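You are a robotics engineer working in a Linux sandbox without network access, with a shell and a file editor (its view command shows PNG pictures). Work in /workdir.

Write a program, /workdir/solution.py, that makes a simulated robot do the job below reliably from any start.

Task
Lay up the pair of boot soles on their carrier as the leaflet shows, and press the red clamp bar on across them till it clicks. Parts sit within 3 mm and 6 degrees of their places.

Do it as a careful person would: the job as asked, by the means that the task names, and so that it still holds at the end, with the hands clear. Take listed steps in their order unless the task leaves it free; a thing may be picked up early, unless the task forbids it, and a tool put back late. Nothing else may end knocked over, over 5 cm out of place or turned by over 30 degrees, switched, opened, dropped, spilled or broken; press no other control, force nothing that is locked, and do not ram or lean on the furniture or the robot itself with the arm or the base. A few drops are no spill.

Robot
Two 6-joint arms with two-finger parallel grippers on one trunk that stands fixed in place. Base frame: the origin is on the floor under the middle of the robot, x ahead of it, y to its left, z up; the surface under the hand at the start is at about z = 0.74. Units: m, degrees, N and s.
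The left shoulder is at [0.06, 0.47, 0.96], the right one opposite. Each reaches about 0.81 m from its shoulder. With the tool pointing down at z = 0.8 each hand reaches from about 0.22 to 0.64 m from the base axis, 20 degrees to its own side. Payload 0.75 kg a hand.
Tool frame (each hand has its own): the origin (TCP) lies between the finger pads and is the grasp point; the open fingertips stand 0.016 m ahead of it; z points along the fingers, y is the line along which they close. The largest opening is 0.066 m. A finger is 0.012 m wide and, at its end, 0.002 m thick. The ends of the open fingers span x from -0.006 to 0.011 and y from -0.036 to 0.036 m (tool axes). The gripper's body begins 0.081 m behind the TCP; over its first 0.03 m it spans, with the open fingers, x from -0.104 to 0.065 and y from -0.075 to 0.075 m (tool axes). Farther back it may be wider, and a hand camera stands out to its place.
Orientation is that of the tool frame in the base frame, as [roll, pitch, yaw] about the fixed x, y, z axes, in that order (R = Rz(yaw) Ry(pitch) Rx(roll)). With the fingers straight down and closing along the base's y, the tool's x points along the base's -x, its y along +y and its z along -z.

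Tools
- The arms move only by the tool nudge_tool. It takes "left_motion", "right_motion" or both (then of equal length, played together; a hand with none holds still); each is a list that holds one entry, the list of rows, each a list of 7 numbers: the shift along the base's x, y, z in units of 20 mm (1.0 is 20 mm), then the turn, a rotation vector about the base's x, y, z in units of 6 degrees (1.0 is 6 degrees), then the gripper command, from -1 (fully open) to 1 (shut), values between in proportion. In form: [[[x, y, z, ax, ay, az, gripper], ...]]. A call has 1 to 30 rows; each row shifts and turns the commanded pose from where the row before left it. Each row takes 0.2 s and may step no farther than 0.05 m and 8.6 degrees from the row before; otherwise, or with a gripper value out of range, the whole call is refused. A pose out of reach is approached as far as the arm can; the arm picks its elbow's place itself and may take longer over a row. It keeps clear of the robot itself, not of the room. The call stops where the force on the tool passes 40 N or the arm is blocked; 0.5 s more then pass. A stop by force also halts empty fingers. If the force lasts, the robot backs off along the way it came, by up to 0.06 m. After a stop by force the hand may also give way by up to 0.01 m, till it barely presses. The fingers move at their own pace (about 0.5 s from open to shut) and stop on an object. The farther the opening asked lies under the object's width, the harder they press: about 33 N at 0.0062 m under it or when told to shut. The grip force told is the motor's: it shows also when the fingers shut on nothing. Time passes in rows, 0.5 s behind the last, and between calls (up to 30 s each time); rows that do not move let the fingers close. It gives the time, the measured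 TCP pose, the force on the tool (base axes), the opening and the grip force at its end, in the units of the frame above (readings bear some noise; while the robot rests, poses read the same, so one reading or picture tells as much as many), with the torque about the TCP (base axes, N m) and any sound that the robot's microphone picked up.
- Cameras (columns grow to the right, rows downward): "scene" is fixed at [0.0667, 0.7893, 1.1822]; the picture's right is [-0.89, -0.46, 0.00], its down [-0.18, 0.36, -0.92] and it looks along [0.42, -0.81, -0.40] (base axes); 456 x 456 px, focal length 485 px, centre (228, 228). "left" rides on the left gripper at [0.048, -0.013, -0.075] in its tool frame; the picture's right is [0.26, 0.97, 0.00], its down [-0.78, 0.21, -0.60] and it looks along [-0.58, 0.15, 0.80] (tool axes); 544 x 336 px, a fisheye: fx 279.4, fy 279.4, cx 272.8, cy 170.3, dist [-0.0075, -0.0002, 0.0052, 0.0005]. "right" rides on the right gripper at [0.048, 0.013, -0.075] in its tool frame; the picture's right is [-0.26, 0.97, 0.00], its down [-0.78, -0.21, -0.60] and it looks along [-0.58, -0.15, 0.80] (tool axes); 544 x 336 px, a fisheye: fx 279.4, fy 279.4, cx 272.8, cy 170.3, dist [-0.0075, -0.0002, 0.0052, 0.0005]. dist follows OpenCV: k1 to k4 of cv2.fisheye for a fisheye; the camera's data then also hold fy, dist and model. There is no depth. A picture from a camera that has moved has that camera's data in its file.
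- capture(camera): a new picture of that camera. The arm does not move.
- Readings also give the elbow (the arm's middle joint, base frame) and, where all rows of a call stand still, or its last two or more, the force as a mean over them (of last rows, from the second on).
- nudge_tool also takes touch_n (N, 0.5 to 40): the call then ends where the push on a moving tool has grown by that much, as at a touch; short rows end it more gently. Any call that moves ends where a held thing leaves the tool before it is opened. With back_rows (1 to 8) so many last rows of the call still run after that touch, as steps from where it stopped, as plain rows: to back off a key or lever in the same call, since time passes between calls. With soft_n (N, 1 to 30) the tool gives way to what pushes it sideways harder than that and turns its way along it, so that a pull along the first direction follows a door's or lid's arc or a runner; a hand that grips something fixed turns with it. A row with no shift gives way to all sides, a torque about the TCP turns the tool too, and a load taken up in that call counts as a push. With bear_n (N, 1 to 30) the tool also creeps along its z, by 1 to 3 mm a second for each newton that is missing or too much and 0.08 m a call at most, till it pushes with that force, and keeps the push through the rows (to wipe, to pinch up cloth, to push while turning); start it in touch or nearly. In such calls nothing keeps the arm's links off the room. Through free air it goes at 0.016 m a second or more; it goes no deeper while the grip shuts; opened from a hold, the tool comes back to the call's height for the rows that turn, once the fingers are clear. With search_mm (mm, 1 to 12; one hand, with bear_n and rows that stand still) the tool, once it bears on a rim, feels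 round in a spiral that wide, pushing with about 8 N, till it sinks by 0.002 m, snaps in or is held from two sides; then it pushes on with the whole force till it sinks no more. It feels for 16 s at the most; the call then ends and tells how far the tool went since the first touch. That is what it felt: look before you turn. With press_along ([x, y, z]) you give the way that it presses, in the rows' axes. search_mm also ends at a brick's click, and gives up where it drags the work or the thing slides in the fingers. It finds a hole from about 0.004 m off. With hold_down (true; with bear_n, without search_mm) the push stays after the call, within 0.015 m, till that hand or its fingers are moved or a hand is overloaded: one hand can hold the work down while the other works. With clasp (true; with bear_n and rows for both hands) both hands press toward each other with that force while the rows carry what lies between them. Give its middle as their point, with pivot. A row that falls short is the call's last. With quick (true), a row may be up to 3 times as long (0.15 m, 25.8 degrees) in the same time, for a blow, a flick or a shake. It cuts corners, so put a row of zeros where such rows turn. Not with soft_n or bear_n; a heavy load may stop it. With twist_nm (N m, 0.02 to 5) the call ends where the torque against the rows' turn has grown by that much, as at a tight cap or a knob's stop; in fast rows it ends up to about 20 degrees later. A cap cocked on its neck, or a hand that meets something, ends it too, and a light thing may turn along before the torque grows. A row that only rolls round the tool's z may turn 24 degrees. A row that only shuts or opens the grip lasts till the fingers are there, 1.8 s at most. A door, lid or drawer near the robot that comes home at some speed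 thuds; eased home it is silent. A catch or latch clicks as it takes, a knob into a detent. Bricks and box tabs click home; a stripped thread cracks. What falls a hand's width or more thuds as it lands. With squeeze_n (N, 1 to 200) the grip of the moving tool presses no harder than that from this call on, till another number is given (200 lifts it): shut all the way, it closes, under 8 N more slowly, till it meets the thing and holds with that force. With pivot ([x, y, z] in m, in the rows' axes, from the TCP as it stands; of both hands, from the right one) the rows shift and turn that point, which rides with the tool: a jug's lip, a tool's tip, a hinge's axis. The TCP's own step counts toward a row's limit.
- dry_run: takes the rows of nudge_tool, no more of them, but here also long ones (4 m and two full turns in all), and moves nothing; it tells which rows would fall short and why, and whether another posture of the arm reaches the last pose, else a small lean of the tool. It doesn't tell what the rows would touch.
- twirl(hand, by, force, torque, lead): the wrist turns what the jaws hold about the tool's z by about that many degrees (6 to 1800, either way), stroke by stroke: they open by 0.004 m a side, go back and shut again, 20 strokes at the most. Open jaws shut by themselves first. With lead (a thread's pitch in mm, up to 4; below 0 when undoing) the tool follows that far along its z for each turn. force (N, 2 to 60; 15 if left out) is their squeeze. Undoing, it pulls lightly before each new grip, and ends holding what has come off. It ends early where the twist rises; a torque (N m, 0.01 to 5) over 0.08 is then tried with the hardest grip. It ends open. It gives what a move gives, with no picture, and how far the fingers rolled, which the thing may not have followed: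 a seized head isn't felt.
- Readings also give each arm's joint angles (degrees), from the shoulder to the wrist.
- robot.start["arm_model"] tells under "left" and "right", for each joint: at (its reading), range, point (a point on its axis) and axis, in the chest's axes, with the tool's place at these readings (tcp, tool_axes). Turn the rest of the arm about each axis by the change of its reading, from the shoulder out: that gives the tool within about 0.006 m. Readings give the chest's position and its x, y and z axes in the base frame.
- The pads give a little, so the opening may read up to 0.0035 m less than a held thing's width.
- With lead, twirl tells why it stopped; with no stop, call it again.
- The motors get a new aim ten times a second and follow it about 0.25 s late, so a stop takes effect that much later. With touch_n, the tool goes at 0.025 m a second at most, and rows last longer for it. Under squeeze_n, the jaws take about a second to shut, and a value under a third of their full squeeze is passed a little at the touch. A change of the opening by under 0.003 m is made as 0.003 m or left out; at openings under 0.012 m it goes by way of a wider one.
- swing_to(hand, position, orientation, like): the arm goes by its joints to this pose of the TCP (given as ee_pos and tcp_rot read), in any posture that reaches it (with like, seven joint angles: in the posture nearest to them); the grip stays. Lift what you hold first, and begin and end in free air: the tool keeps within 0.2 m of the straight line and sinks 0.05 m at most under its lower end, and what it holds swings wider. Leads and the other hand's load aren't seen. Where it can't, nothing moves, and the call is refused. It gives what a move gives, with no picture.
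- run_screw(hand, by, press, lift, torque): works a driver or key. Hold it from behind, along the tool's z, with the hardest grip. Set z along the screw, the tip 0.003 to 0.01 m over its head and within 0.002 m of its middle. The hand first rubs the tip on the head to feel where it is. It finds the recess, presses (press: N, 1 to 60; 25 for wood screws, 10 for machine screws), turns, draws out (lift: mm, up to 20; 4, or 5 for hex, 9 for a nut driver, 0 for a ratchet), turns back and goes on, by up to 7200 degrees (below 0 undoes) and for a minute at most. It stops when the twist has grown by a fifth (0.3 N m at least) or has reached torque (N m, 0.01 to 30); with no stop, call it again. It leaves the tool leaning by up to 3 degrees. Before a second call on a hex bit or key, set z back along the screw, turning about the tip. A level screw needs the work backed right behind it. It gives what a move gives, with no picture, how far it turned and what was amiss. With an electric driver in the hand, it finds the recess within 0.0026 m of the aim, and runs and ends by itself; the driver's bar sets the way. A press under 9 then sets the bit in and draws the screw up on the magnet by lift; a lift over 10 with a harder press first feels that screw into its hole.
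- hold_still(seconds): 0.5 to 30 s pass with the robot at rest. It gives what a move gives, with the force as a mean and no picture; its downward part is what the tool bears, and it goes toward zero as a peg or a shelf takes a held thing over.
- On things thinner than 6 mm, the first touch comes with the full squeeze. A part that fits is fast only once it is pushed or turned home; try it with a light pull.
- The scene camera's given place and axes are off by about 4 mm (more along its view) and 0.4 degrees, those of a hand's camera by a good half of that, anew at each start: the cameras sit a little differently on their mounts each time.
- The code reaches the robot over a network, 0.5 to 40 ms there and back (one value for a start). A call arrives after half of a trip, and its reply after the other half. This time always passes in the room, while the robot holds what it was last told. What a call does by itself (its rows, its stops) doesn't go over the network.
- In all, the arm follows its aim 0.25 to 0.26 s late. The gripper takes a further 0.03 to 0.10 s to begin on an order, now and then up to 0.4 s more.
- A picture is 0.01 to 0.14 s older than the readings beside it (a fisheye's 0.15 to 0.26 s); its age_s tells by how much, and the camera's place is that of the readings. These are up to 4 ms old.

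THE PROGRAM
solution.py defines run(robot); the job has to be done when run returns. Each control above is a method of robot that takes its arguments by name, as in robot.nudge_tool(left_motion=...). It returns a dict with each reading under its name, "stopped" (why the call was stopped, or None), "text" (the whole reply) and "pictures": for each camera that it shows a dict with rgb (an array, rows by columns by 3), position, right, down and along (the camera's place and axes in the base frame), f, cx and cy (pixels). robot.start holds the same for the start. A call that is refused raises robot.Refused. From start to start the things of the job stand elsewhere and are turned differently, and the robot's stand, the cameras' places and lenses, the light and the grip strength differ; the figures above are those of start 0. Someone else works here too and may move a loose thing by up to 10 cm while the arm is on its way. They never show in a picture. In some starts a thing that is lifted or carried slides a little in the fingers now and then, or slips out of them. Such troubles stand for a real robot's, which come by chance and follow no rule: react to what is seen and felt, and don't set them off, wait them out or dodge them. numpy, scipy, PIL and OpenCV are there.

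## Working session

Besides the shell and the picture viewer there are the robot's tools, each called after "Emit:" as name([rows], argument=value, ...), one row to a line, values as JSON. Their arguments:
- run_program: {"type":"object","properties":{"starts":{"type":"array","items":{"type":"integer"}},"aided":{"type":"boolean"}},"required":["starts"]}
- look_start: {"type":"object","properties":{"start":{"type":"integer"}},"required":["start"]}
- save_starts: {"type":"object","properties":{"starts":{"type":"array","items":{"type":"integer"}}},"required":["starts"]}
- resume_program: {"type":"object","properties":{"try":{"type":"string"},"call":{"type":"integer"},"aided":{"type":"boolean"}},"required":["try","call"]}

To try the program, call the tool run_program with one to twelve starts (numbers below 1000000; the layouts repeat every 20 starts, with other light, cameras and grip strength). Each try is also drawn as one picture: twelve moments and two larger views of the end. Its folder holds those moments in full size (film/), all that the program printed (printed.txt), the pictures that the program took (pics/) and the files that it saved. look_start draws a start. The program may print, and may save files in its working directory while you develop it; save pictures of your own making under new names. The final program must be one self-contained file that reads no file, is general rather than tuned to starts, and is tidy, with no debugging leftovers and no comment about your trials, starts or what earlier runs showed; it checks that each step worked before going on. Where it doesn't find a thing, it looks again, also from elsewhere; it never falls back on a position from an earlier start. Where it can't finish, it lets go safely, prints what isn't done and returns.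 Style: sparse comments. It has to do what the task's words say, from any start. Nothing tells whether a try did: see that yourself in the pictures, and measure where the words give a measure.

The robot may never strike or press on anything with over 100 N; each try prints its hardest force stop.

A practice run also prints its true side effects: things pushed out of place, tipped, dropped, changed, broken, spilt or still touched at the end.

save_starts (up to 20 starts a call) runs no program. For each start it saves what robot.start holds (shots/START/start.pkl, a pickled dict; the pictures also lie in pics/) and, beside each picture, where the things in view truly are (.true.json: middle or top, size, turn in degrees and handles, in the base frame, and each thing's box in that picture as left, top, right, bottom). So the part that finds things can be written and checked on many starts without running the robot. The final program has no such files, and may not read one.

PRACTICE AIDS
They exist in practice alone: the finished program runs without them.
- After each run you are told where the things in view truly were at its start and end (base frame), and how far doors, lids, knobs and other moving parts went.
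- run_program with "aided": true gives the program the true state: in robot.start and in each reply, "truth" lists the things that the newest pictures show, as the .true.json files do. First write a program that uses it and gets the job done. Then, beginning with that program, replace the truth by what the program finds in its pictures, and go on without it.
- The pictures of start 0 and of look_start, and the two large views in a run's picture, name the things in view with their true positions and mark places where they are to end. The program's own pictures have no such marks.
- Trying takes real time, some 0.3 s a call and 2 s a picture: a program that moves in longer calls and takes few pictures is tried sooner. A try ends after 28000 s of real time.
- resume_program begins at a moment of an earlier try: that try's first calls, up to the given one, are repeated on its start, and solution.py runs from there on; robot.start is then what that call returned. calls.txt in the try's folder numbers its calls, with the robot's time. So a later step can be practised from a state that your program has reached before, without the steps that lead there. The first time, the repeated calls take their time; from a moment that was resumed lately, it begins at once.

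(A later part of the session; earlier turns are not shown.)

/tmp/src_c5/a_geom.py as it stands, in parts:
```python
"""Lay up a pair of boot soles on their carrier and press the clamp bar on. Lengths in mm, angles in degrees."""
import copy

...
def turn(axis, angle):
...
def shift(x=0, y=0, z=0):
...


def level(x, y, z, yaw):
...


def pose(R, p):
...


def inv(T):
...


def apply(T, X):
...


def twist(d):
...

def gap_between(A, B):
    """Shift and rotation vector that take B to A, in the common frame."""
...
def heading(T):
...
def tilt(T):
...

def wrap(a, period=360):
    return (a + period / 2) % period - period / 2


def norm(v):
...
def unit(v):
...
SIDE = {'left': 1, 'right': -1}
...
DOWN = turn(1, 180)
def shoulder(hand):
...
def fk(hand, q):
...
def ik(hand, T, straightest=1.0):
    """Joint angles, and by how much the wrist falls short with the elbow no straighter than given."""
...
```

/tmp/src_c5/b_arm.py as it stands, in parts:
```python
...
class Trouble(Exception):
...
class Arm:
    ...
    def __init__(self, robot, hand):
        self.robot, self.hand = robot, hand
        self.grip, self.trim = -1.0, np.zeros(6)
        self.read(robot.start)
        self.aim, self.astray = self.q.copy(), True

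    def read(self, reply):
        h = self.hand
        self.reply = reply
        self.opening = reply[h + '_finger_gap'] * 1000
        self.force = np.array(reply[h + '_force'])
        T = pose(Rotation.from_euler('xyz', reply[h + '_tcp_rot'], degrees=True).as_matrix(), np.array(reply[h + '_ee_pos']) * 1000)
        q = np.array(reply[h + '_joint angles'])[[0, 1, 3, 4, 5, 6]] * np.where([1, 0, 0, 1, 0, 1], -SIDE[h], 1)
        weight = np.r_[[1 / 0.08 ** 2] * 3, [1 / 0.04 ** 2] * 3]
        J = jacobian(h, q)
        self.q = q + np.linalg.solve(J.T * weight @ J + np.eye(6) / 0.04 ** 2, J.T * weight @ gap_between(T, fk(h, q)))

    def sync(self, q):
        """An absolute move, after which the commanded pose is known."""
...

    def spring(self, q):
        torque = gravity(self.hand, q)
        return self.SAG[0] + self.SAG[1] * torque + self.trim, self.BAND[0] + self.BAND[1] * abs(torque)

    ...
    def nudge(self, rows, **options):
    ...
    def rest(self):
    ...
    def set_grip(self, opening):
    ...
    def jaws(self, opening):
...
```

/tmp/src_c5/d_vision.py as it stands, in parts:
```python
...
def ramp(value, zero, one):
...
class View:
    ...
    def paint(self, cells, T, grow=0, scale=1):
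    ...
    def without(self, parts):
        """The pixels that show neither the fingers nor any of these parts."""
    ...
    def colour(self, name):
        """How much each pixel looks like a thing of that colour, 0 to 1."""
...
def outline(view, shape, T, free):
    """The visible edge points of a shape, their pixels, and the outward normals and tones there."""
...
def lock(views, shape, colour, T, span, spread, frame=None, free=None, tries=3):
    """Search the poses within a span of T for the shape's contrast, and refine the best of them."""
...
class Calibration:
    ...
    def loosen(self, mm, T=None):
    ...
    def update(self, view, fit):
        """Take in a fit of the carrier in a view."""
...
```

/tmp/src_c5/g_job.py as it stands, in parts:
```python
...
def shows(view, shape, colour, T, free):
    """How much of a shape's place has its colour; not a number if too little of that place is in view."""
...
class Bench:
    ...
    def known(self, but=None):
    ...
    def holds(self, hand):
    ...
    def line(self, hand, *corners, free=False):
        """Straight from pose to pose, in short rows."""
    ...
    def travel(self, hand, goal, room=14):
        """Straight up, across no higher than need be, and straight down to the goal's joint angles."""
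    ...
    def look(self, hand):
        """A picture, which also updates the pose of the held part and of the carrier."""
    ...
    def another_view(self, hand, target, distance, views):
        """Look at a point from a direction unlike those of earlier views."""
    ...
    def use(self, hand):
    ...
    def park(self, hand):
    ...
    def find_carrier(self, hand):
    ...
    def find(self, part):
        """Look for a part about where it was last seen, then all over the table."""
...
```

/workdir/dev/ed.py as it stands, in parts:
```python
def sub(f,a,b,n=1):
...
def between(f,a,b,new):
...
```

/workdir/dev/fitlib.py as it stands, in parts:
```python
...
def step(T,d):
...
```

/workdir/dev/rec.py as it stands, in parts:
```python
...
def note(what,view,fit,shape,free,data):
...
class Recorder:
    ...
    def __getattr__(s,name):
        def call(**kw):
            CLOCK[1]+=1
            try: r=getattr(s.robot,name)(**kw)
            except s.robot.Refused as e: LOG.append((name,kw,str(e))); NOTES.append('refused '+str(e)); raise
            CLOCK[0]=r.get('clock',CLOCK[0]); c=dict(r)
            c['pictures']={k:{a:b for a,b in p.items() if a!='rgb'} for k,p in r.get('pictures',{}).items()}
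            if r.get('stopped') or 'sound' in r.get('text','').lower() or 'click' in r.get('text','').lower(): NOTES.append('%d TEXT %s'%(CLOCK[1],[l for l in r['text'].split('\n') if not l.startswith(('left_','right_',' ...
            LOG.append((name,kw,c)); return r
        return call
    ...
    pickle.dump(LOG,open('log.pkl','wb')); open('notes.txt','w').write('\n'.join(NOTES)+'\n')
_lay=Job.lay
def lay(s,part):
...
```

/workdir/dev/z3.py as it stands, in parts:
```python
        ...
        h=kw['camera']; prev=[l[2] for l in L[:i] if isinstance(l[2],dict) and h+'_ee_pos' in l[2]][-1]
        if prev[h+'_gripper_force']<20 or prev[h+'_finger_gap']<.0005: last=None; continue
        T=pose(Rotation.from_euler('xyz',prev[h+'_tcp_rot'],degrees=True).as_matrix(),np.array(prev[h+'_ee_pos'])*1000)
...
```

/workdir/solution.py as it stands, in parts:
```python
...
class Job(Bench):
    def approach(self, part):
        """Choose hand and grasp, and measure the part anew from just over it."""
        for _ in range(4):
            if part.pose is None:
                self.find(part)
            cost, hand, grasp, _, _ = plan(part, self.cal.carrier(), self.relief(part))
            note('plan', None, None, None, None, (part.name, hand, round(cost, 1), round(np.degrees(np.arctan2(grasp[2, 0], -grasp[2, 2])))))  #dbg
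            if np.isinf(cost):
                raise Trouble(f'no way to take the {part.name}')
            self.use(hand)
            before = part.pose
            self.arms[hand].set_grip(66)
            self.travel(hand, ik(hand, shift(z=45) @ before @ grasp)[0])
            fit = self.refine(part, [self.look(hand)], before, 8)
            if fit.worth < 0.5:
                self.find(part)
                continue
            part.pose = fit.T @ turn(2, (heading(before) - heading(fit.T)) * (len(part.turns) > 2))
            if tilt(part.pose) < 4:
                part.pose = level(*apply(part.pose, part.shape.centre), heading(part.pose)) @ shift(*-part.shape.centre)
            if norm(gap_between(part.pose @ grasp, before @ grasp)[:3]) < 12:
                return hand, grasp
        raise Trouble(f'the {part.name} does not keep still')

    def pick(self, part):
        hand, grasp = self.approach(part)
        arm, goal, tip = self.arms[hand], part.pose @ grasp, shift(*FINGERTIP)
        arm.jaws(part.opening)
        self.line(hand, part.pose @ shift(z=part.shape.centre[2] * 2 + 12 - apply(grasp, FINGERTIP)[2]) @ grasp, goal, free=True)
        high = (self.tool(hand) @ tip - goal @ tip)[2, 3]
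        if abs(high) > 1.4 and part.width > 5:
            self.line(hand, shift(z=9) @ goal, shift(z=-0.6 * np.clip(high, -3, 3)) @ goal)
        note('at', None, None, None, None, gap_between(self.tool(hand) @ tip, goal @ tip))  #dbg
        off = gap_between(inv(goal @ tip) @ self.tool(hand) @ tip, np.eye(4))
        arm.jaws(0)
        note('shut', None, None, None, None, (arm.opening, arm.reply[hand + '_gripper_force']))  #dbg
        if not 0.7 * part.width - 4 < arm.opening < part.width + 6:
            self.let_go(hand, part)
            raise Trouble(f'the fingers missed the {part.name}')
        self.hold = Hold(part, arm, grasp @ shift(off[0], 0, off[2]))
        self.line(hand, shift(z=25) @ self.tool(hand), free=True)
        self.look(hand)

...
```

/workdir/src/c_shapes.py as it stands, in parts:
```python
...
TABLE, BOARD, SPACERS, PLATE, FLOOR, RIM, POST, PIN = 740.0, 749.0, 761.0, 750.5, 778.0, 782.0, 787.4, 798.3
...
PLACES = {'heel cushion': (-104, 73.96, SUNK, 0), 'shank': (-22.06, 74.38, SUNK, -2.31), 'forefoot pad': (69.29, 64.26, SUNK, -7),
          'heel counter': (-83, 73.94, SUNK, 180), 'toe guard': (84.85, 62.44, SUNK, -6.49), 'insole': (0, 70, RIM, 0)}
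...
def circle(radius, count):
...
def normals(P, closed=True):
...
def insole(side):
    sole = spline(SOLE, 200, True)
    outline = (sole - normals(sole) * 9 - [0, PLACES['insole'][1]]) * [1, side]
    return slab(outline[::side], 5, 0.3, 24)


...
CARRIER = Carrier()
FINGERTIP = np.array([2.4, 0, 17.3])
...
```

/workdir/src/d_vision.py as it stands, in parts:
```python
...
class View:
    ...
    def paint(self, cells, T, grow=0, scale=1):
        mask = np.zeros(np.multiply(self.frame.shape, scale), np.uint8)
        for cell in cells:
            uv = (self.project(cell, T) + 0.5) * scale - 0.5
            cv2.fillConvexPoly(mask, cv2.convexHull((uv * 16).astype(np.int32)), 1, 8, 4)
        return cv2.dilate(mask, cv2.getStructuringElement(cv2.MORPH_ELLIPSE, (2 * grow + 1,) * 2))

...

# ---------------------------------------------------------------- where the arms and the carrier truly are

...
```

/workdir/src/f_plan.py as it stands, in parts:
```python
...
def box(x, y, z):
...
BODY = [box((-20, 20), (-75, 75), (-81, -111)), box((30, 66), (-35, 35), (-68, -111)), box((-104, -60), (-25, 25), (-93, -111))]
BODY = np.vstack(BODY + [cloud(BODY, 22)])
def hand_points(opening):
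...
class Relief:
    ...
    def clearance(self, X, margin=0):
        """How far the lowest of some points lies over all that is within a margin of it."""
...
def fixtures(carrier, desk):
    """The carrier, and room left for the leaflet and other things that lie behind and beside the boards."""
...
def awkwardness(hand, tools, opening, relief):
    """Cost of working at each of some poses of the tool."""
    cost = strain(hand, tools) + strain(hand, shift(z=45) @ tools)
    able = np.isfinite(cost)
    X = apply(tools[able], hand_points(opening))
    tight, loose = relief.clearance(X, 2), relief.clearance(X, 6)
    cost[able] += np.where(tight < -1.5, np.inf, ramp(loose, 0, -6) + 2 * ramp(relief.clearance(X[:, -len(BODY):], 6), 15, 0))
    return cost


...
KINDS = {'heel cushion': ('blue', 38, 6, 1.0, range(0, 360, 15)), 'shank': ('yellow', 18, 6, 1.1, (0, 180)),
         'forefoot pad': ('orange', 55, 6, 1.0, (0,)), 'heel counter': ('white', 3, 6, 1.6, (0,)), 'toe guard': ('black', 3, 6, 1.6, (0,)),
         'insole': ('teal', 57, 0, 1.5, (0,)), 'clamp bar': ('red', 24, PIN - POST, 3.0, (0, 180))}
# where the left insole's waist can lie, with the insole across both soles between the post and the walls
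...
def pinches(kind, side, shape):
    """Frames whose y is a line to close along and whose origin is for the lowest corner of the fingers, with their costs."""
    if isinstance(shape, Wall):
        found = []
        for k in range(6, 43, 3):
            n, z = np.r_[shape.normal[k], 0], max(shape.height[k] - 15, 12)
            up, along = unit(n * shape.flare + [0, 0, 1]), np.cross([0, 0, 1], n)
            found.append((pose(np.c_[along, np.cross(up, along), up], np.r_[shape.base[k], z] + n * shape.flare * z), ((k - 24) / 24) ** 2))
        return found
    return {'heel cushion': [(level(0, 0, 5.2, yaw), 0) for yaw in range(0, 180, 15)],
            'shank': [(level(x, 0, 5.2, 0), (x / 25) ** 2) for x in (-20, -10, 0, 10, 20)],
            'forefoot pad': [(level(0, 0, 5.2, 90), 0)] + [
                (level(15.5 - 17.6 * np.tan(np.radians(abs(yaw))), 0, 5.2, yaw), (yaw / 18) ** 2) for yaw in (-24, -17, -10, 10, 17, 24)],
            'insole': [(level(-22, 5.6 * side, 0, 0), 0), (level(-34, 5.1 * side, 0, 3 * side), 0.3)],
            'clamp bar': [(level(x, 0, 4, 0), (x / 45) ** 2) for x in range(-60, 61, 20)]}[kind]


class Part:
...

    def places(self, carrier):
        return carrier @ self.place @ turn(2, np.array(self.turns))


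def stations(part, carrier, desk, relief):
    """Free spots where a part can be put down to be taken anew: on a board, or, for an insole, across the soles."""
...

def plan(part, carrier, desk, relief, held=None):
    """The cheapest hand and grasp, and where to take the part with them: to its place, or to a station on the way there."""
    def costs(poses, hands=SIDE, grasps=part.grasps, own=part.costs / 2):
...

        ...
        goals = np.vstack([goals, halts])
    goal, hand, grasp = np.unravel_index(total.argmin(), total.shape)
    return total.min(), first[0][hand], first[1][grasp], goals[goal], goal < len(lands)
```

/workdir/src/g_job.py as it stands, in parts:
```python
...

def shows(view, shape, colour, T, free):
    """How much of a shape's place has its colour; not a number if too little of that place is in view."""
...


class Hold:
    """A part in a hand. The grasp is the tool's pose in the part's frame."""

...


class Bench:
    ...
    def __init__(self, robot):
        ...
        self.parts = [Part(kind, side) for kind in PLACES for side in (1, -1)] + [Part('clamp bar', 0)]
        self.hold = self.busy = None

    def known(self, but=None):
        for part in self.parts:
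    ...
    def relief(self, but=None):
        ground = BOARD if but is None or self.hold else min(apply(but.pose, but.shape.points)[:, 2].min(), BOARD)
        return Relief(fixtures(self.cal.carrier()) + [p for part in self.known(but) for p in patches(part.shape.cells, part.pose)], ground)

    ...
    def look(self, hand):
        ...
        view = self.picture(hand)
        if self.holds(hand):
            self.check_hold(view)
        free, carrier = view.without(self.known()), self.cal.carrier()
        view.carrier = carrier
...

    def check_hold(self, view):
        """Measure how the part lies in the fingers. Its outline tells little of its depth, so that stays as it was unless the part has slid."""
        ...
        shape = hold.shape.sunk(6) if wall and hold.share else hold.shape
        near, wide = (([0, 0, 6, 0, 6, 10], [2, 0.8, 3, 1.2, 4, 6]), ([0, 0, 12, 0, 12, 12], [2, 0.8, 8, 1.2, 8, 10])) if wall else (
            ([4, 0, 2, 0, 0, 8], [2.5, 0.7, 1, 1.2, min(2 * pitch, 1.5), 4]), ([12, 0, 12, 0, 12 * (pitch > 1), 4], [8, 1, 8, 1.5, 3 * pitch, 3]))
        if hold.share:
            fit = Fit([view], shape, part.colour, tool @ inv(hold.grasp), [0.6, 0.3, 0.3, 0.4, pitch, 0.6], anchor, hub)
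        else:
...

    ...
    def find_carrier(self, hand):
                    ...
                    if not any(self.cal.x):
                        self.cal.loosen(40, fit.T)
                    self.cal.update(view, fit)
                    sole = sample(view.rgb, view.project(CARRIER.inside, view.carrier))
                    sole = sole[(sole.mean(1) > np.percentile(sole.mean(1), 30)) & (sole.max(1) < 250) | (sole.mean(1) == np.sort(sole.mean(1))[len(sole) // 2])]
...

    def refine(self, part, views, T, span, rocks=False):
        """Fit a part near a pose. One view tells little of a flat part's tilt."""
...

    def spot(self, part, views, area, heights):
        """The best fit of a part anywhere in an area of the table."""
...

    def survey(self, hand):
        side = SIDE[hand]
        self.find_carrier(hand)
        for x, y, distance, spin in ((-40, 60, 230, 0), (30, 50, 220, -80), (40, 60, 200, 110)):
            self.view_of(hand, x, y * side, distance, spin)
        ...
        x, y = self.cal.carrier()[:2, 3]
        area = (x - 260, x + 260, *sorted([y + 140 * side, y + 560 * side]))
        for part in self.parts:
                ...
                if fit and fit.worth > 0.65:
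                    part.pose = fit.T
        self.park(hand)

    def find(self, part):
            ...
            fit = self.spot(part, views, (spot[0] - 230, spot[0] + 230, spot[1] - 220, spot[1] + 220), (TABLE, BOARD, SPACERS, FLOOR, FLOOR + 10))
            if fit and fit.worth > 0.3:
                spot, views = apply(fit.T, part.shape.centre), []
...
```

```bash
cd /workdir && python3 - <<'E'
exec(open('/workdir/dev/ed.py').read())
# geometry, arm
sub('a_geom.py',"def wrap(a,",'''def levelled(T, point):
    return level(*apply(T, point), heading(T)) @ shift(*-point)


def wrap(a,''')
sub('b_arm.py',"self.grip, self.trim = -1.0, np.zeros(6)","self.grip, self.trim, self.heard = -1.0, np.zeros(6), ''")
sub('b_arm.py',"        self.reply = reply\n","        self.reply = reply\n        self.heard += str(reply.get('heard') or '')\n")
sub('b_arm.py',"    def spring(self, q):",'''    def withdraw(self):
        self.nudge([[0, 0, 0.7, 0, 0, 0, self.grip]] * 5)
        self.sync(ik(self.hand, fk(self.hand, self.q), 25)[0].clip(-170, 170))

    def spring(self, q):''')
sub('c_shapes.py',"normals(sole) * 9 -","normals(sole) * 8.85 -")
# vision
sub('d_vision.py',"        return cv2.dilate(mask, cv2.getStructuringElement(cv2.MORPH_ELLIPSE, (2 * grow + 1,) * 2))","        return cv2.dilate(mask, cv2.getStructuringElement(cv2.MORPH_ELLIPSE, (2 * grow + 1,) * 2)) if grow else mask")
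sub('d_vision.py',"# ---------------------------------------------------------------- where the arms",'''def covered(view, shape, colour, T, free):
    """The likeness of each pixel that the shape would fill."""
    return view.colour(colour)[(view.paint(shape.cells, T) & free).view(bool)]


def tumble(views, free, shape, colour, T):
    """The pose about where T is, however tilted, in which the shape covers most of its colour."""
    random, middle = np.random.default_rng(0), shift(*shape.centre)
    scored = lambda P: (sum((covered(view, shape, colour, P, mask) - 0.45).sum() for view, mask in zip(views, free)), P)
    pool = [scored(T)]
    for scale in np.geomspace(1, 0.05, 16):
        pool += [scored(P @ middle @ twist(random.normal(size=6) * scale * np.repeat([8, 30], 3)) @ inv(middle))
                 for _, P in pool for _ in range(120 // len(pool))]
        pool = sorted(pool, key=lambda entry: -entry[0])[:8]
    T = pool[0][1]
    return T if T[2, 2] > 0 or isinstance(shape, Wall) else T @ middle @ turn(0, 180) @ inv(middle)


# ---------------------------------------------------------------- where the arms''')
# planner
sub('f_plan.py',"np.where(tight < -1.5, np.inf, ramp(loose, 0, -6) + 2 * ramp(relief.clearance(X[:, -len(BODY):], 6), 15, 0))","np.select([tight < -16, tight < -1.5], [np.inf, 12 - tight], ramp(loose, 0, -6)) + 2 * ramp(relief.clearance(X[:, -len(BODY):], 6), 15, 0)")
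sub('f_plan.py',"for x in (-20, -10, 0, 10, 20)]","for x in range(-30, 31, 10)]")
sub('f_plan.py',"'insole': [(level(-22, 5.6 * side, 0, 0), 0), (level(-34, 5.1 * side, 0, 3 * side), 0.3)],","'insole': [(level(x, y * side, z, yaw * side), yaw / 10 + (z == 0)) for x, y, yaw in ((-22, 5.6, 0), (-34, 5.1, 3)) for z in (0, -2.7)],")
sub('f_plan.py',"    def places(self, carrier):",'''    def shun(self, grasp):
        self.costs = self.costs + 1.5 * ramp(norm(self.grasps[:, :3, 3] - grasp[:3, 3]) + 40 * norm(self.grasps[:, :3, 0] - grasp[:3, 0]), 30, 5)

    def places(self, carrier):''')
between('f_plan.py',"def plan(part","    goal, hand, grasp = np.unravel",'''def plan(part, carrier, desk, relief, held=None, aside=False):
    """The cheapest hand and grasp, and where to take the part with them: to its place, or to a station on the way there."""
    def costs(poses, hands=SIDE, grasps=part.grasps, own=part.costs / 2):
        tools = (poses[:, None] @ grasps).reshape(-1, 4, 4)
        return np.stack([awkwardness(hand, tools, part.opening, relief).reshape(len(poses), len(grasps)) + own for hand in hands], 1)

    goals, slack = part.places(carrier), shift(z=5 if held else 1.5)
    lands = slack @ goals
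    first = ([held[0]], held[1][None], 0) if held else (list(SIDE), part.grasps, part.costs / 2)
    start = 0 if held else costs(part.pose[None])
    total = start + costs(lands, *first) + 100 * aside
    if total.min() > 4.5 + 2 * bool(held):
        halts = stations(part, carrier, desk, relief)
        take, leave = costs(halts), costs(slack @ halts)
        onward = (take + costs(lands).min(0)).min((1, 2), initial=np.inf) + 3
        onward = np.minimum(onward, (take + (leave + onward[:, None, None]).min(0, initial=np.inf)).min((1, 2), initial=np.inf) + 3)
        total = np.vstack([total, start + (costs(slack @ halts, *first) if held else leave) + onward[:, None, None]])
        goals = np.vstack([goals, halts])
''')
# bench
between('g_job.py',"def shows(","class Hold:","")
sub('g_job.py',"        self.hold = self.busy = None\n","        self.hold = self.busy = None\n        self.desk = np.eye(4)\n")
sub('g_job.py',"fixtures(self.cal.carrier())","fixtures(self.cal.carrier(), self.desk)")
between('g_job.py',"        free, carrier = view.without(self.known()), self.cal.carrier()","        if self.holds(hand):\n            self.hold.part.pose","        self.locate(view, 8)\n")
sub('g_job.py',"    def check_hold(self, view):",'''    def locate(self, view, span):
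        free, carrier = view.without(self.known()), self.cal.carrier()
        view.carrier, view.located = carrier, False
        if len(outline(view, CARRIER, carrier, free)[0]) > 120:
            fit = lock([view], CARRIER, 'light', carrier, [span, span, 0, 0, 0, span / 4], [10, 10, 4, 2, 2, 3], free=[free])
            note('carrier', view, fit, CARRIER, free, gap_between(fit.T @ shift(*CARRIER.centre), carrier @ shift(*CARRIER.centre)))  #dbg
            view.located = fit.share > 0.6
            if view.located:
                self.cal.update(view, fit)

    def check_hold(self, view):''')
between('g_job.py',"        near, wide = ((","        if hold.share:\n            fit = Fit",'''        near, wide = HOLD_SPREADS.get(part.kind, HOLD_SPREADS['long' if pitch > 1 else 'round'])
''')
sub('g_job.py',"class Hold:",'''# span and spread of the search for a part in the fingers: as it was taken, and after it has slid
HOLD_SPREADS = {'round': (([4, 0, 2, 0, 0, 8], [2.5, 0.7, 1, 1.2, 0.8, 4]), ([12, 0, 12, 0, 0, 4], [8, 1, 8, 1.5, 1.2, 3])),
                'long': (([4, 0, 2, 0, 0, 8], [2.5, 0.7, 1, 1.2, 1.5, 4]), ([12, 0, 12, 0, 12, 4], [8, 1, 8, 1.5, 7.5, 3])),
                'heel counter': (([0, 0, 2, 0, 0, 10], [1.2, 0.7, 1, 1.2, 1.5, 6]), ([0, 0, 12, 0, 12, 12], [2, 0.8, 8, 1.2, 8, 10])),
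                'toe guard': (([0, 0, 4, 0, 4, 10], [1.5, 0.8, 2, 1.2, 2.5, 6]), ([0, 0, 12, 0, 12, 12], [2, 0.8, 8, 1.2, 8, 10]))}


class Hold:''')
sub('g_job.py',"                        self.cal.loosen(40, fit.T)\n","                        self.cal.loosen(40, fit.T)\n                        self.desk = self.cal.carrier()\n")
between('g_job.py',"    def refine(self","    def spot(",'''    def regain_carrier(self, hand):
        """Look for the carrier in widening rings about where it was."""
        start, views = self.cal.carrier(), []
        self.cal.loosen(15)
        for _ in range(3):
            views.append(self.another_view(hand, apply(start, CARRIER.centre), 300, views))
            for offset in sorted(box(range(-100, 101, 20), range(-100, 101, 20), 0), key=norm):
                if views[-1].located:
                    return
                self.cal.loosen(3, shift(*offset) @ start)
                self.locate(views[-1], 12)
            self.cal.loosen(0, start)
        raise Trouble('the carrier is not to be seen')

    def refine(self, part, views, T, span):
        """Fit a part near a pose, whose tilt is kept unless another fits clearly better. One view tells little of a flat part's tilt."""
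        sunk = part.depth == 6 and norm(apply(T, part.shape.centre) - apply(self.cal.carrier() @ part.place, part.shape.centre)) < 6
        free, shape = [view.without(self.known(part)) for view in views], part.shape.sunk(FLOOR - T[2, 3]) if sunk else part.shape
        wall = isinstance(shape, Wall)

        def fitted(T, span, rocking):
            fit = lock(views, shape, part.colour, T, [span, span, 0, rocking, rocking, 4], [10, 10, 4, *[10 if rocking else 0.7] * 2, 10], free=free)
            like = np.concatenate([covered(view, shape, part.colour, fit.T, mask) for view, mask in zip(views, free)])
            fit.worth = fit.share * min(like.sum() / (len(like) + 1) * 2, 1) * min(fit.count / 30, 1)
            return fit

        fit = fitted(T, span, 0)
        if fit.worth < 0.85 and wall or fit.worth < 0.72 and len(views) > 1:
            other, margin = fitted(T, span, min(2 * span, 8)), 0.06 if wall else 0.12
            if tilt(other.T) < 3.5:
                other, margin = fitted(levelled(other.T, shape.centre), 2, 0), 0
            fit = other if other.worth > fit.worth + margin else fit
        note(part.name, views[-1], fit, shape, free[-1], np.r_[gap_between(fit.T @ shift(*part.shape.centre), T @ shift(*part.shape.centre)), fit.worth, tilt(fit.T)])  #dbg
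        return fit

''')
sub('g_job.py',"area = (x - 260, x + 260, *sorted([y + 140 * side, y + 560 * side]))","area = (x - 205, x + 205, *sorted([y + 140 * side, y + 510 * side]))")
sub('g_job.py',"        side = SIDE[hand]\n        self.find_carrier(hand)","        side = SIDE[hand]\n        self.use(hand)\n        self.find_carrier(hand)")
sub('g_job.py',"                    part.pose = fit.T\n        self.park(hand)\n","                    part.pose = fit.T\n")
s=open('/workdir/src/g_job.py').read()
s=s[:s.index("            if fit and fit.worth > 0.3:")]+'''            if fit and fit.worth > 0.2:
                spot, views = apply(fit.T, part.shape.centre), []
                for _ in range(2):
                    views.append(self.another_view(hand, spot, 220, views))
                fit = self.refine(part, views, fit.T, 6)
                if fit.worth < 0.7:
                    views.append(self.another_view(hand, spot, 220, views))
                    T = tumble(views, [view.without(self.known(part)) for view in views], part.shape, part.colour, fit.T)
                    fit = max((self.refine(part, views, T, 2) for T in (fit.T, T)), key=lambda fit: fit.worth)
                if fit.worth > 0.5:
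                    part.pose = fit.T
                    return
        raise Trouble(f'the {part.name} is not to be seen')
'''
open('/workdir/src/g_job.py','w').write(s)
E
cat > src/h_lay.py <<'E'


# ---------------------------------------------------------------- the job


class Job(Bench):
    shaken = clicked = False

    def plan(self, part, *options):
        return plan(part, self.cal.carrier(), self.desk, self.relief(part), *options)

    def approach(self, part):
        """Choose hand and grasp, and measure the part anew from just over it."""
        for _ in range(4):
            if part.pose is None:
                self.find(part)
            cost, hand, grasp, _, _ = self.plan(part)
            note('plan', None, None, None, None, (part.name, hand, round(cost, 1), round(np.degrees(np.arctan2(grasp[2, 0], -grasp[2, 2])))))  #dbg
            if np.isinf(cost):
                self.find(part)
                continue
            self.use(hand)
            before = part.pose
            self.arms[hand].set_grip(66)
            self.travel(hand, ik(hand, shift(z=45) @ before @ grasp)[0])
            fit = self.refine(part, [self.look(hand)], before, 8)
            if fit.worth < 0.5:
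                self.find(part)
                continue
            part.pose = fit.T @ turn(2, (heading(before) - heading(fit.T)) * (len(part.turns) > 2))
            if tilt(part.pose) < 3.5:
                part.pose = levelled(part.pose, part.shape.centre)
            if norm(gap_between(part.pose @ grasp, before @ grasp)[:3]) < 12:
                return hand, grasp
        raise Trouble(f'there is no way to take the {part.name}')

    def pick(self, part, hand, grasp):
        arm, goal, tip = self.arms[hand], part.pose @ grasp, shift(*FINGERTIP)
        arm.jaws(part.opening)
        self.line(hand, part.pose @ shift(z=part.shape.centre[2] * 2 + 12 - apply(grasp, FINGERTIP)[2]) @ grasp, goal, free=True)
        high = (self.tool(hand) @ tip - goal @ tip)[2, 3]
        if abs(high) > 1.4 and part.width > 5:
            self.line(hand, shift(z=9) @ goal, shift(z=-0.6 * np.clip(high, -3, 3)) @ goal)
        note('at', None, None, None, None, gap_between(self.tool(hand) @ tip, goal @ tip))  #dbg
        off = gap_between(inv(goal @ tip) @ self.tool(hand) @ tip, np.eye(4))
        arm.jaws(0)
        note('shut', None, None, None, None, (arm.opening, arm.reply[hand + '_gripper_force']))  #dbg
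        if not max(0.7 * part.width - 4, 0.5) < arm.opening < part.width + 6:
            self.let_go(hand, part.opening)
            raise Trouble(f'the fingers missed the {part.name}')
        self.hold = Hold(part, arm, grasp @ shift(off[0], 0, off[2]))
        self.line(hand, shift(z=25) @ self.tool(hand), free=True)
        self.look(hand)

    def lower(self, goal, final):
        """Set the held part down at a pose in the carrier's frame, trying anew while it lands on the brink of its seat.

        Tells whether it may be let go there."""
        hand, part = self.hold.hand, self.hold.part
        middle, aim, relief = shift(*part.shape.centre[:2]), np.zeros(3), self.relief(part)
        tool = lambda carrier, z: carrier @ goal @ middle @ level(*aim[:2], z, aim[2]) @ inv(middle) @ self.hold.grasp
        fingers_touch = -relief.clearance(apply(tool(self.cal.carrier(), 0), hand_points(part.opening)), 2)
        depth, sink = (part.depth, 2) if final and part.depth else (0, np.clip(fingers_touch, -0.5, 3))
        hover = max(depth + 10, 6 - relief.clearance(apply(self.cal.carrier() @ goal, part.shape.points), 6))
        self.travel(hand, ik(hand, tool(self.cal.carrier(), hover))[0])
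        for attempt in range(8):
            if attempt:
                self.line(hand, shift(z=max(depth + 10 - foot[:, 2].min(), 8)) @ self.tool(hand))
            view = self.look(hand)
            if final and not view.located:
                raise Trouble('the carrier is not seen where it was')
            now = inv(view.carrier @ goal) @ part.pose
            if len(part.turns) > 2:
                goal = goal @ turn(2, heading(now))
            self.line(hand, tool(view.carrier, max(now[2, 3] - 3, depth + 5)), tool(view.carrier, sink))
            self.cal.loosen(0.5)
            now = inv(self.look(hand).carrier @ goal) @ part.pose
            miss = np.r_[(inv(middle) @ now @ middle)[:2, 3], heading(now)]
            foot, ways = apply(now, self.hold.shape.foot), circle(1, 24).T
            overhang = ((foot[:, :2] @ ways).max(0) - (part.shape.foot[:, :2] @ ways).max(0)).max()
            note('poke', None, None, None, None, np.r_[miss, overhang, foot[:, 2].min(), foot[:, 2].max(), self.arms[hand].force[2]])  #dbg
            down = foot[:, 2].max() < depth - 1.2 if depth else foot[:, 2].mean() < sink + 5
            if not final or down and overhang < part.play + 0.12 * attempt:
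                return True
            wish = 0.7 * circle(1, 5)[attempt % 5] * (attempt > 2) * bool(depth)
            aim += 0.7 * (np.r_[wish, 0] - miss.clip(-2, 2))
        return part.width > 5 or foot[:, 2].max() < 7.5

    def let_go(self, hand, opening):
        self.arms[hand].rest()
        self.arms[hand].jaws(opening)
        self.hold = None
        self.line(hand, shift(z=45) @ self.tool(hand), free=True)
        self.arms[hand].jaws(66)
        self.cal.loosen(1)

    def put(self):
        """Take the held part to its place or to a station; tells whether it was left at its place."""
        hand, part = self.hold.hand, self.hold.part
        for aside in (False, True):
            cost, _, _, goal, final = self.plan(part, (hand, self.hold.grasp), aside)
            note('put', None, None, None, None, (round(cost, 1), final))  #dbg
            if np.isfinite(cost) and self.lower(inv(self.cal.carrier()) @ goal, final):
                self.let_go(hand, part.opening)
                if aside and not final:
                    raise Trouble(f'the {part.name} does not go in')
                return final
        raise Trouble(f'there is no way to put the {part.name} down')

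    def judge(self, part, views):
        """Measure whether a part sits in its place."""
        carrier = self.cal.carrier()
        for view in views:
            view.T, view.carrier = carrier @ inv(view.carrier) @ view.T, carrier
        places, middle = part.places(carrier), shift(*part.shape.centre)
        place = places[abs(wrap(heading(places) - heading(part.pose))).argmin()]
        fit = self.refine(part, views, place, 2)
        miss = gap_between(fit.T @ middle, place @ middle)
        note('inspect', None, None, None, None, np.r_[miss, fit.worth])  #dbg
        highest = {'clamp bar': 6, 'insole': 5, 'toe guard': 2.6}.get(part.kind, 1.9)
        square = len(part.turns) > 2 or abs(miss[5]) < 4.5
        part.seated = bool(fit.worth > 0.5 and norm(miss[:2]) < 2.3 and miss[2] < highest and tilt(fit.T) < 3.5 and square)
        part.pose = fit.T
        return fit

    def inspect(self, hand, part):
        views = [self.look(hand)]
        for _ in range(2):
            views.append(self.another_view(hand, apply(part.pose, part.shape.centre), 190, views))
            fit = self.judge(part, [view for view in views if view.located] or views)
            if part.seated:
                return
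        if fit.worth <= 0.5:
            self.find(part)

    def lay(self, part):
        for _ in range(5):
            if part.seated:
                return
            hand, grasp = self.approach(part)
            try:
                self.pick(part, hand, grasp)
                if self.put():
                    self.inspect(hand, part)
                    if not part.seated:
                        raise Trouble(f'the {part.name} does not sit in its place')
            except Trouble:
                part.shun(grasp)
                raise
        if not part.seated:
            raise Trouble(f'the {part.name} cannot be brought to its place')

    def review(self):
        """Look over both soles for parts that have been knocked out of place since."""
        for hand in sorted(SIDE, key=lambda hand: hand != self.busy):
            self.use(hand)
            side, views = SIDE[hand], []
            for x in (-50, 50, 0):
                views.append(self.another_view(hand, apply(self.cal.carrier(), [x, 65 * side, FLOOR]), 240, views))
            lined = any(part.seated for part in self.parts if part.kind == 'insole' and part.side == side)
            for part in self.parts:
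                if part.seated and part.side == side and not (lined and part.depth and part.width > 5):
                    self.judge(part, views)
                    if not part.seated:
                        self.inspect(hand, part)

    def reach(self, spots, opening):
        """Bring a hand over the handiest of some spots on the carrier. Gives the hand and the tool's pose at that spot."""
        k, yaw, lean = (a.ravel() for a in np.meshgrid(range(len(spots)), np.arange(0, 360, 15), np.arange(-40, 41, 5)))
        tools = level(*np.array(spots)[k].T, yaw) @ shift(z=5 * abs(np.sin(np.radians(lean)))) @ turn(1, lean) @ DOWN @ shift(*-FINGERTIP)
        costs = np.array([awkwardness(hand, self.cal.carrier() @ shift(z=2) @ tools, opening, self.relief()) + (lean / 20) ** 2 for hand in SIDE])
        side, k = np.unravel_index(costs.argmin(), costs.shape)
        hand = list(SIDE)[side]
        note('reach', None, None, None, None, (hand, costs.min(), yaw[k], lean[k]))  #dbg
        if np.isinf(costs.min()):
            raise Trouble('the middle of the carrier is out of reach')
        self.use(hand)
        self.arms[hand].set_grip(opening)
        self.travel(hand, ik(hand, self.cal.carrier() @ shift(z=35) @ tools[k])[0])
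        view = self.look(hand)
        if not view.located:
            raise Trouble('the carrier is not seen where it was')
        return hand, view.carrier @ tools[k]

    def draw_carrier(self):
        """A carrier at the limit of reach is drawn a little nearer by its post."""
        way = min(self.desk[0, 3] - 490, 36) - (self.desk - self.cal.carrier())[0, 3]
        if way < 18:
            return
        hand, tool = self.reach([(0, 0, POST - 12)], 36)
        self.line(hand, tool, free=True)
        self.arms[hand].jaws(0)
        note('post', None, None, None, None, (way, self.arms[hand].opening))  #dbg
        if self.arms[hand].opening > 12:
            start = self.tool(hand)
            self.line(hand, shift(-way) @ start)
            self.cal.loosen(5, shift(*(self.tool(hand) - start)[:2, 3]) @ self.cal.carrier())
        self.let_go(hand, 36)
        self.regain_carrier(hand)

    def press(self, bar):
        """Push down beside the pin, harder and harder, till the click."""
        self.lay(bar)
        top = -self.relief().clearance(apply(self.cal.carrier(), [[0, 10, 0]]))
        hand, tool = self.reach([(0, y, top) for y in (-11, 11)], 0)
        arm = self.arms[hand]
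        self.line(hand, shift(z=1) @ tool)
        way = unit(np.r_[0.3 * unit(shoulder(hand)[:2] - tool[:2, 3]), -1])
        arm.heard, arm.astray = '', True
        for force, rows in [(15, 4), (25, 5), (30, 8)] + [(None, 2)] * 4:
            if force:
                arm.nudge([[0, 0, 0, 0, 0, 0, 1]] * rows, bear_n=force, press_along=way.tolist())
            else:
                arm.nudge([[*(0.1 * way).tolist(), 0, 0, 0, 1]] * rows)
            note('pressed', None, None, None, None, (force, arm.force, gap_between(self.tool(hand) @ shift(*FINGERTIP), tool @ shift(*FINGERTIP))[:3], arm.heard))  #dbg
            self.clicked = 'snap' in arm.heard or 'click' in arm.heard
            if self.clicked or arm.reply['stopped']:
                break
        arm.withdraw()
        arm.jaws(66)
        self.regain_carrier(hand)
        self.inspect(hand, bar)
        if not self.clicked:
            raise Trouble('the clamp bar has not clicked')

    def free_hands(self):
        """Back off from any stop, and put what is held back where it was taken. Gives that part."""
        hold = self.hold
        if hold:
            hold.part.pose = self.tool(hold.hand) @ inv(hold.grasp)
        for arm in self.arms.values():
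            if arm.astray:
                arm.withdraw()
        if hold and self.arms[hold.hand].opening > 0.5:
            self.travel(hold.hand, ik(hold.hand, shift(z=20) @ hold.origin @ hold.grasp)[0])
            self.line(hold.hand, shift(z=1.5) @ hold.origin @ hold.grasp)
            hold.part.pose = hold.origin
            self.let_go(hold.hand, hold.part.opening)
        self.hold = None
        return hold and hold.part

    def recover(self):
        part = self.free_hands()
        if any(self.cal.x):
            self.arms[self.busy].set_grip(66)
            self.regain_carrier(self.busy)
        if part:
            self.find(part)
            if norm(apply(part.pose, part.shape.centre) - apply(self.cal.carrier() @ part.place, part.shape.centre)) < 4:
                self.inspect(self.busy, part)
        self.shaken = False

    def persist(self, tries, step, *arguments):
        for tries_left in reversed(range(tries)):
            try:
                if self.shaken:
                    self.recover()
                return step(*arguments)
            except (Trouble, self.robot.Refused) as trouble:
                note('TROUBLE', None, None, None, None, trouble)  #dbg
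                self.shaken = True
                if not tries_left:
                    raise

    def work(self):
        for hand, side in SIDE.items():
            self.arms[hand].sync(ik(hand, shift(360, 420 * side, 1000) @ DOWN)[0])
        for hand in SIDE:
            self.persist(3, self.survey, hand)
        for part in self.parts:
            if part.pose is None:
                self.persist(3, self.find, part)
        self.persist(3, self.draw_carrier)
        for kinds in (list(PLACES)[:-1], list(PLACES)):
            stage = [part for part in self.parts if part.kind in kinds]
            for _ in range(3):
                for part in stage:
                    self.persist(8, self.lay, part)
                self.persist(3, self.review)
                if all(part.seated for part in stage):
                    break
            else:
                raise Trouble('the parts do not stay in their places')
        self.persist(8, self.lay, self.parts[-1])
        self.persist(4, self.press, self.parts[-1])
        self.park(self.busy)


def run(robot):
    job = Job(robot)
    try:
        job.work()
    except (Trouble, robot.Refused) as trouble:
        print(f'Stopped: {trouble}.')
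        with contextlib.suppress(Trouble, robot.Refused):
            job.free_hands()
            job.use(None)
    undone = [f'lay the {part.name}' for part in job.parts if not part.seated] + ['press the clamp bar on'] * (not job.clicked)
    print('Not done: ' + ', '.join(undone) if undone else 'Both soles are laid up and the clamp bar has clicked.')
E
sed -i 's/^import copy$/import contextlib\nimport copy/' src/a_geom.py
python3 - <<'E'
s=open('/workdir/dev/rec.py').read()
s=s[:s.index('_lay=Job.lay')]
s=s.replace("if r.get('stopped') or 'sound' in r.get('text','').lower() or 'click' in r.get('text','').lower(): NOTES.append('%d TEXT %s'%(CLOCK[1],[l for l in r['text'].split('\\n') if not l.startswith(('left_','right_','chest','clock'))]))","if r.get('stopped') or r.get('heard'): NOTES.append('%d TEXT %s %s'%(CLOCK[1],r.get('stopped') or '',r.get('heard') or ''))")
open('/workdir/dev/rec.py','w').write(s)
E
grep -n TEXT dev/rec.py; cat build.sh; grep -c ' carrier sh0.[0-5]' runs/019_*/notes.txt; grep -h -A2 ' carrier sh0.[0-5]' runs/019_*/notes.txt | cut -c1-100 | head -40
```

```text
17:            if r.get('stopped') or r.get('heard'): NOTES.append('%d TEXT %s %s'%(CLOCK[1],r.get('stopped') or '',r.get('heard') or ''))
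#!/bin/bash
cd /workdir
if [ "$1" = final ]; then cat src/[a-y]_*.py | grep -v '#dbg$' > solution.py; else cat src/[a-y]_*.py dev/rec.py $2 > solution.py; fi
python3 -c "import ast;ast.parse(open('solution.py').read())"
runs/019_start0/notes.txt:1
runs/019_start14/notes.txt:0
runs/019_start3/notes.txt:18
runs/019_start5/notes.txt:5
runs/019_start7/notes.txt:1
runs/019_start8/notes.txt:1
285 t615 carrier sh0.46 n191 [ 3.42  7.09 -2.07 -1.49 -0.1   0.14]
287 t618 held sh0.61 n32 [ 0.23  0.07 -0.01  0.   -0.98 -0.09]
287 t618 carrier sh0.86 n174 [-1.46 -1.39 -0.42 -0.15 -0.42  0.93]
--
461 t922 carrier sh0.46 n246 [-0.82 11.44  3.16 -2.24 -0.39 -0.29]
463 t928 carrier sh0.25 n218 [-2.51 -7.88 -0.62 -0.84  0.5  -0.33]
465 t934 carrier sh0.24 n248 [-3.57 12.56 -0.73  0.3  -4.15 -4.14]
465 t934 right insole sh0.90 n297 [ 0.46  1.72  5.79  2.07  0.13 -0.52  0.9 ]
465 t934 right insole sh0.87 n303 [-1.87 -0.17 -1.53  0.07 -0.16 -0.61  0.87]
467 t939 carrier sh0.27 n248 [-12.73   7.83   2.31   3.99  -1.32  -2.86]
469 t945 carrier sh0.43 n204 [-2.18 11.77  6.99 -1.08  1.48 -1.22]
469 t945 right insole sh0.85 n177 [ 0.01 -0.38  1.01 -0.72 -0.07  0.15  0.85]
469 t945 right insole sh0.85 n181 [ 0.17 -0.32  1.06 -1.06  0.04  0.17  0.85]
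--
473 t956 carrier sh0.54 n220 [-2.29 10.9   2.38 -1.08 -0.28 -0.14]
475 t961 carrier sh0.44 n280 [-3.77 12.21  7.77 -2.32  0.27 -0.85]
477 t967 carrier sh0.31 n217 [-11.68   5.8    7.28   3.09  -2.18  -3.55]
477 t967 right insole sh0.90 n308 [-0.49  0.18  5.63  2.03  0.53 -0.33  0.9 ]
477 t967 right insole sh0.88 n315 [ 2.34  0.68 -2.38  0.21  0.72 -0.61  0.88]
479 t971 carrier sh0.23 n235 [-13.59   6.     5.05   2.58  -1.08  -0.56]
481 t977 carrier sh0.42 n205 [-2.86 11.95  7.38 -0.97  1.06 -1.21]
481 t977 right insole sh0.89 n168 [-0.05 -0.23  0.86 -0.92 -0.36 -0.2   0.89]
481 t977 right insole sh0.89 n173 [-0.02 -0.23  0.95 -1.26 -0.33 -0.19  0.89]
--
485 t988 carrier sh0.53 n218 [-1.17 10.95  2.29 -1.23 -0.24 -0.2 ]
487 t994 carrier sh0.43 n282 [-3.24 12.05  7.19 -2.2   0.21 -0.89]
489 t1000 carrier sh0.31 n220 [-11.24   5.84   7.48   2.96  -2.06  -3.51]
489 t1000 right insole sh0.91 n313 [ 0.6   0.2   6.42 -0.09  0.22 -0.43  0.91]
489 t1000 right insole sh0.89 n315 [ 0.84  0.66 -2.61  0.11  0.76 -0.66  0.89]
491 t1004 carrier sh0.25 n230 [-11.16   5.98   9.44   0.96   0.05  -0.5 ]
493 t1010 carrier sh0.43 n205 [-1.66 11.35  7.57 -0.62  1.82 -1.32]
493 t1010 right insole sh0.88 n183 [ 0.47 -0.49  1.04  0.69  0.13 -0.08  0.88]
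493 t1010 right insole sh0.88 n184 [ 0.45 -0.5   1.04  0.88  0.12 -0.08  0.88]
--
501 t1032 carrier sh0.56 n207 [-2.6   6.4   5.99 -0.72 -1.33 -1.52]
501 t1032 right insole sh0.89 n296 [ 2.77  1.34  7.85  2.22  0.73 -0.58  0.89]
501 t1032 right insole sh0.91 n291 [-2.48 -1.18 -0.73  0.17  0.25 -0.5   0.91]
--
503 t1036 carrier sh0.58 n210 [-2.15  6.66  4.86 -1.18 -0.25 -0.39]
505 t1043 carrier sh0.49 n145 [ 0.98  1.46  6.07 -1.33  1.71  0.02]
```

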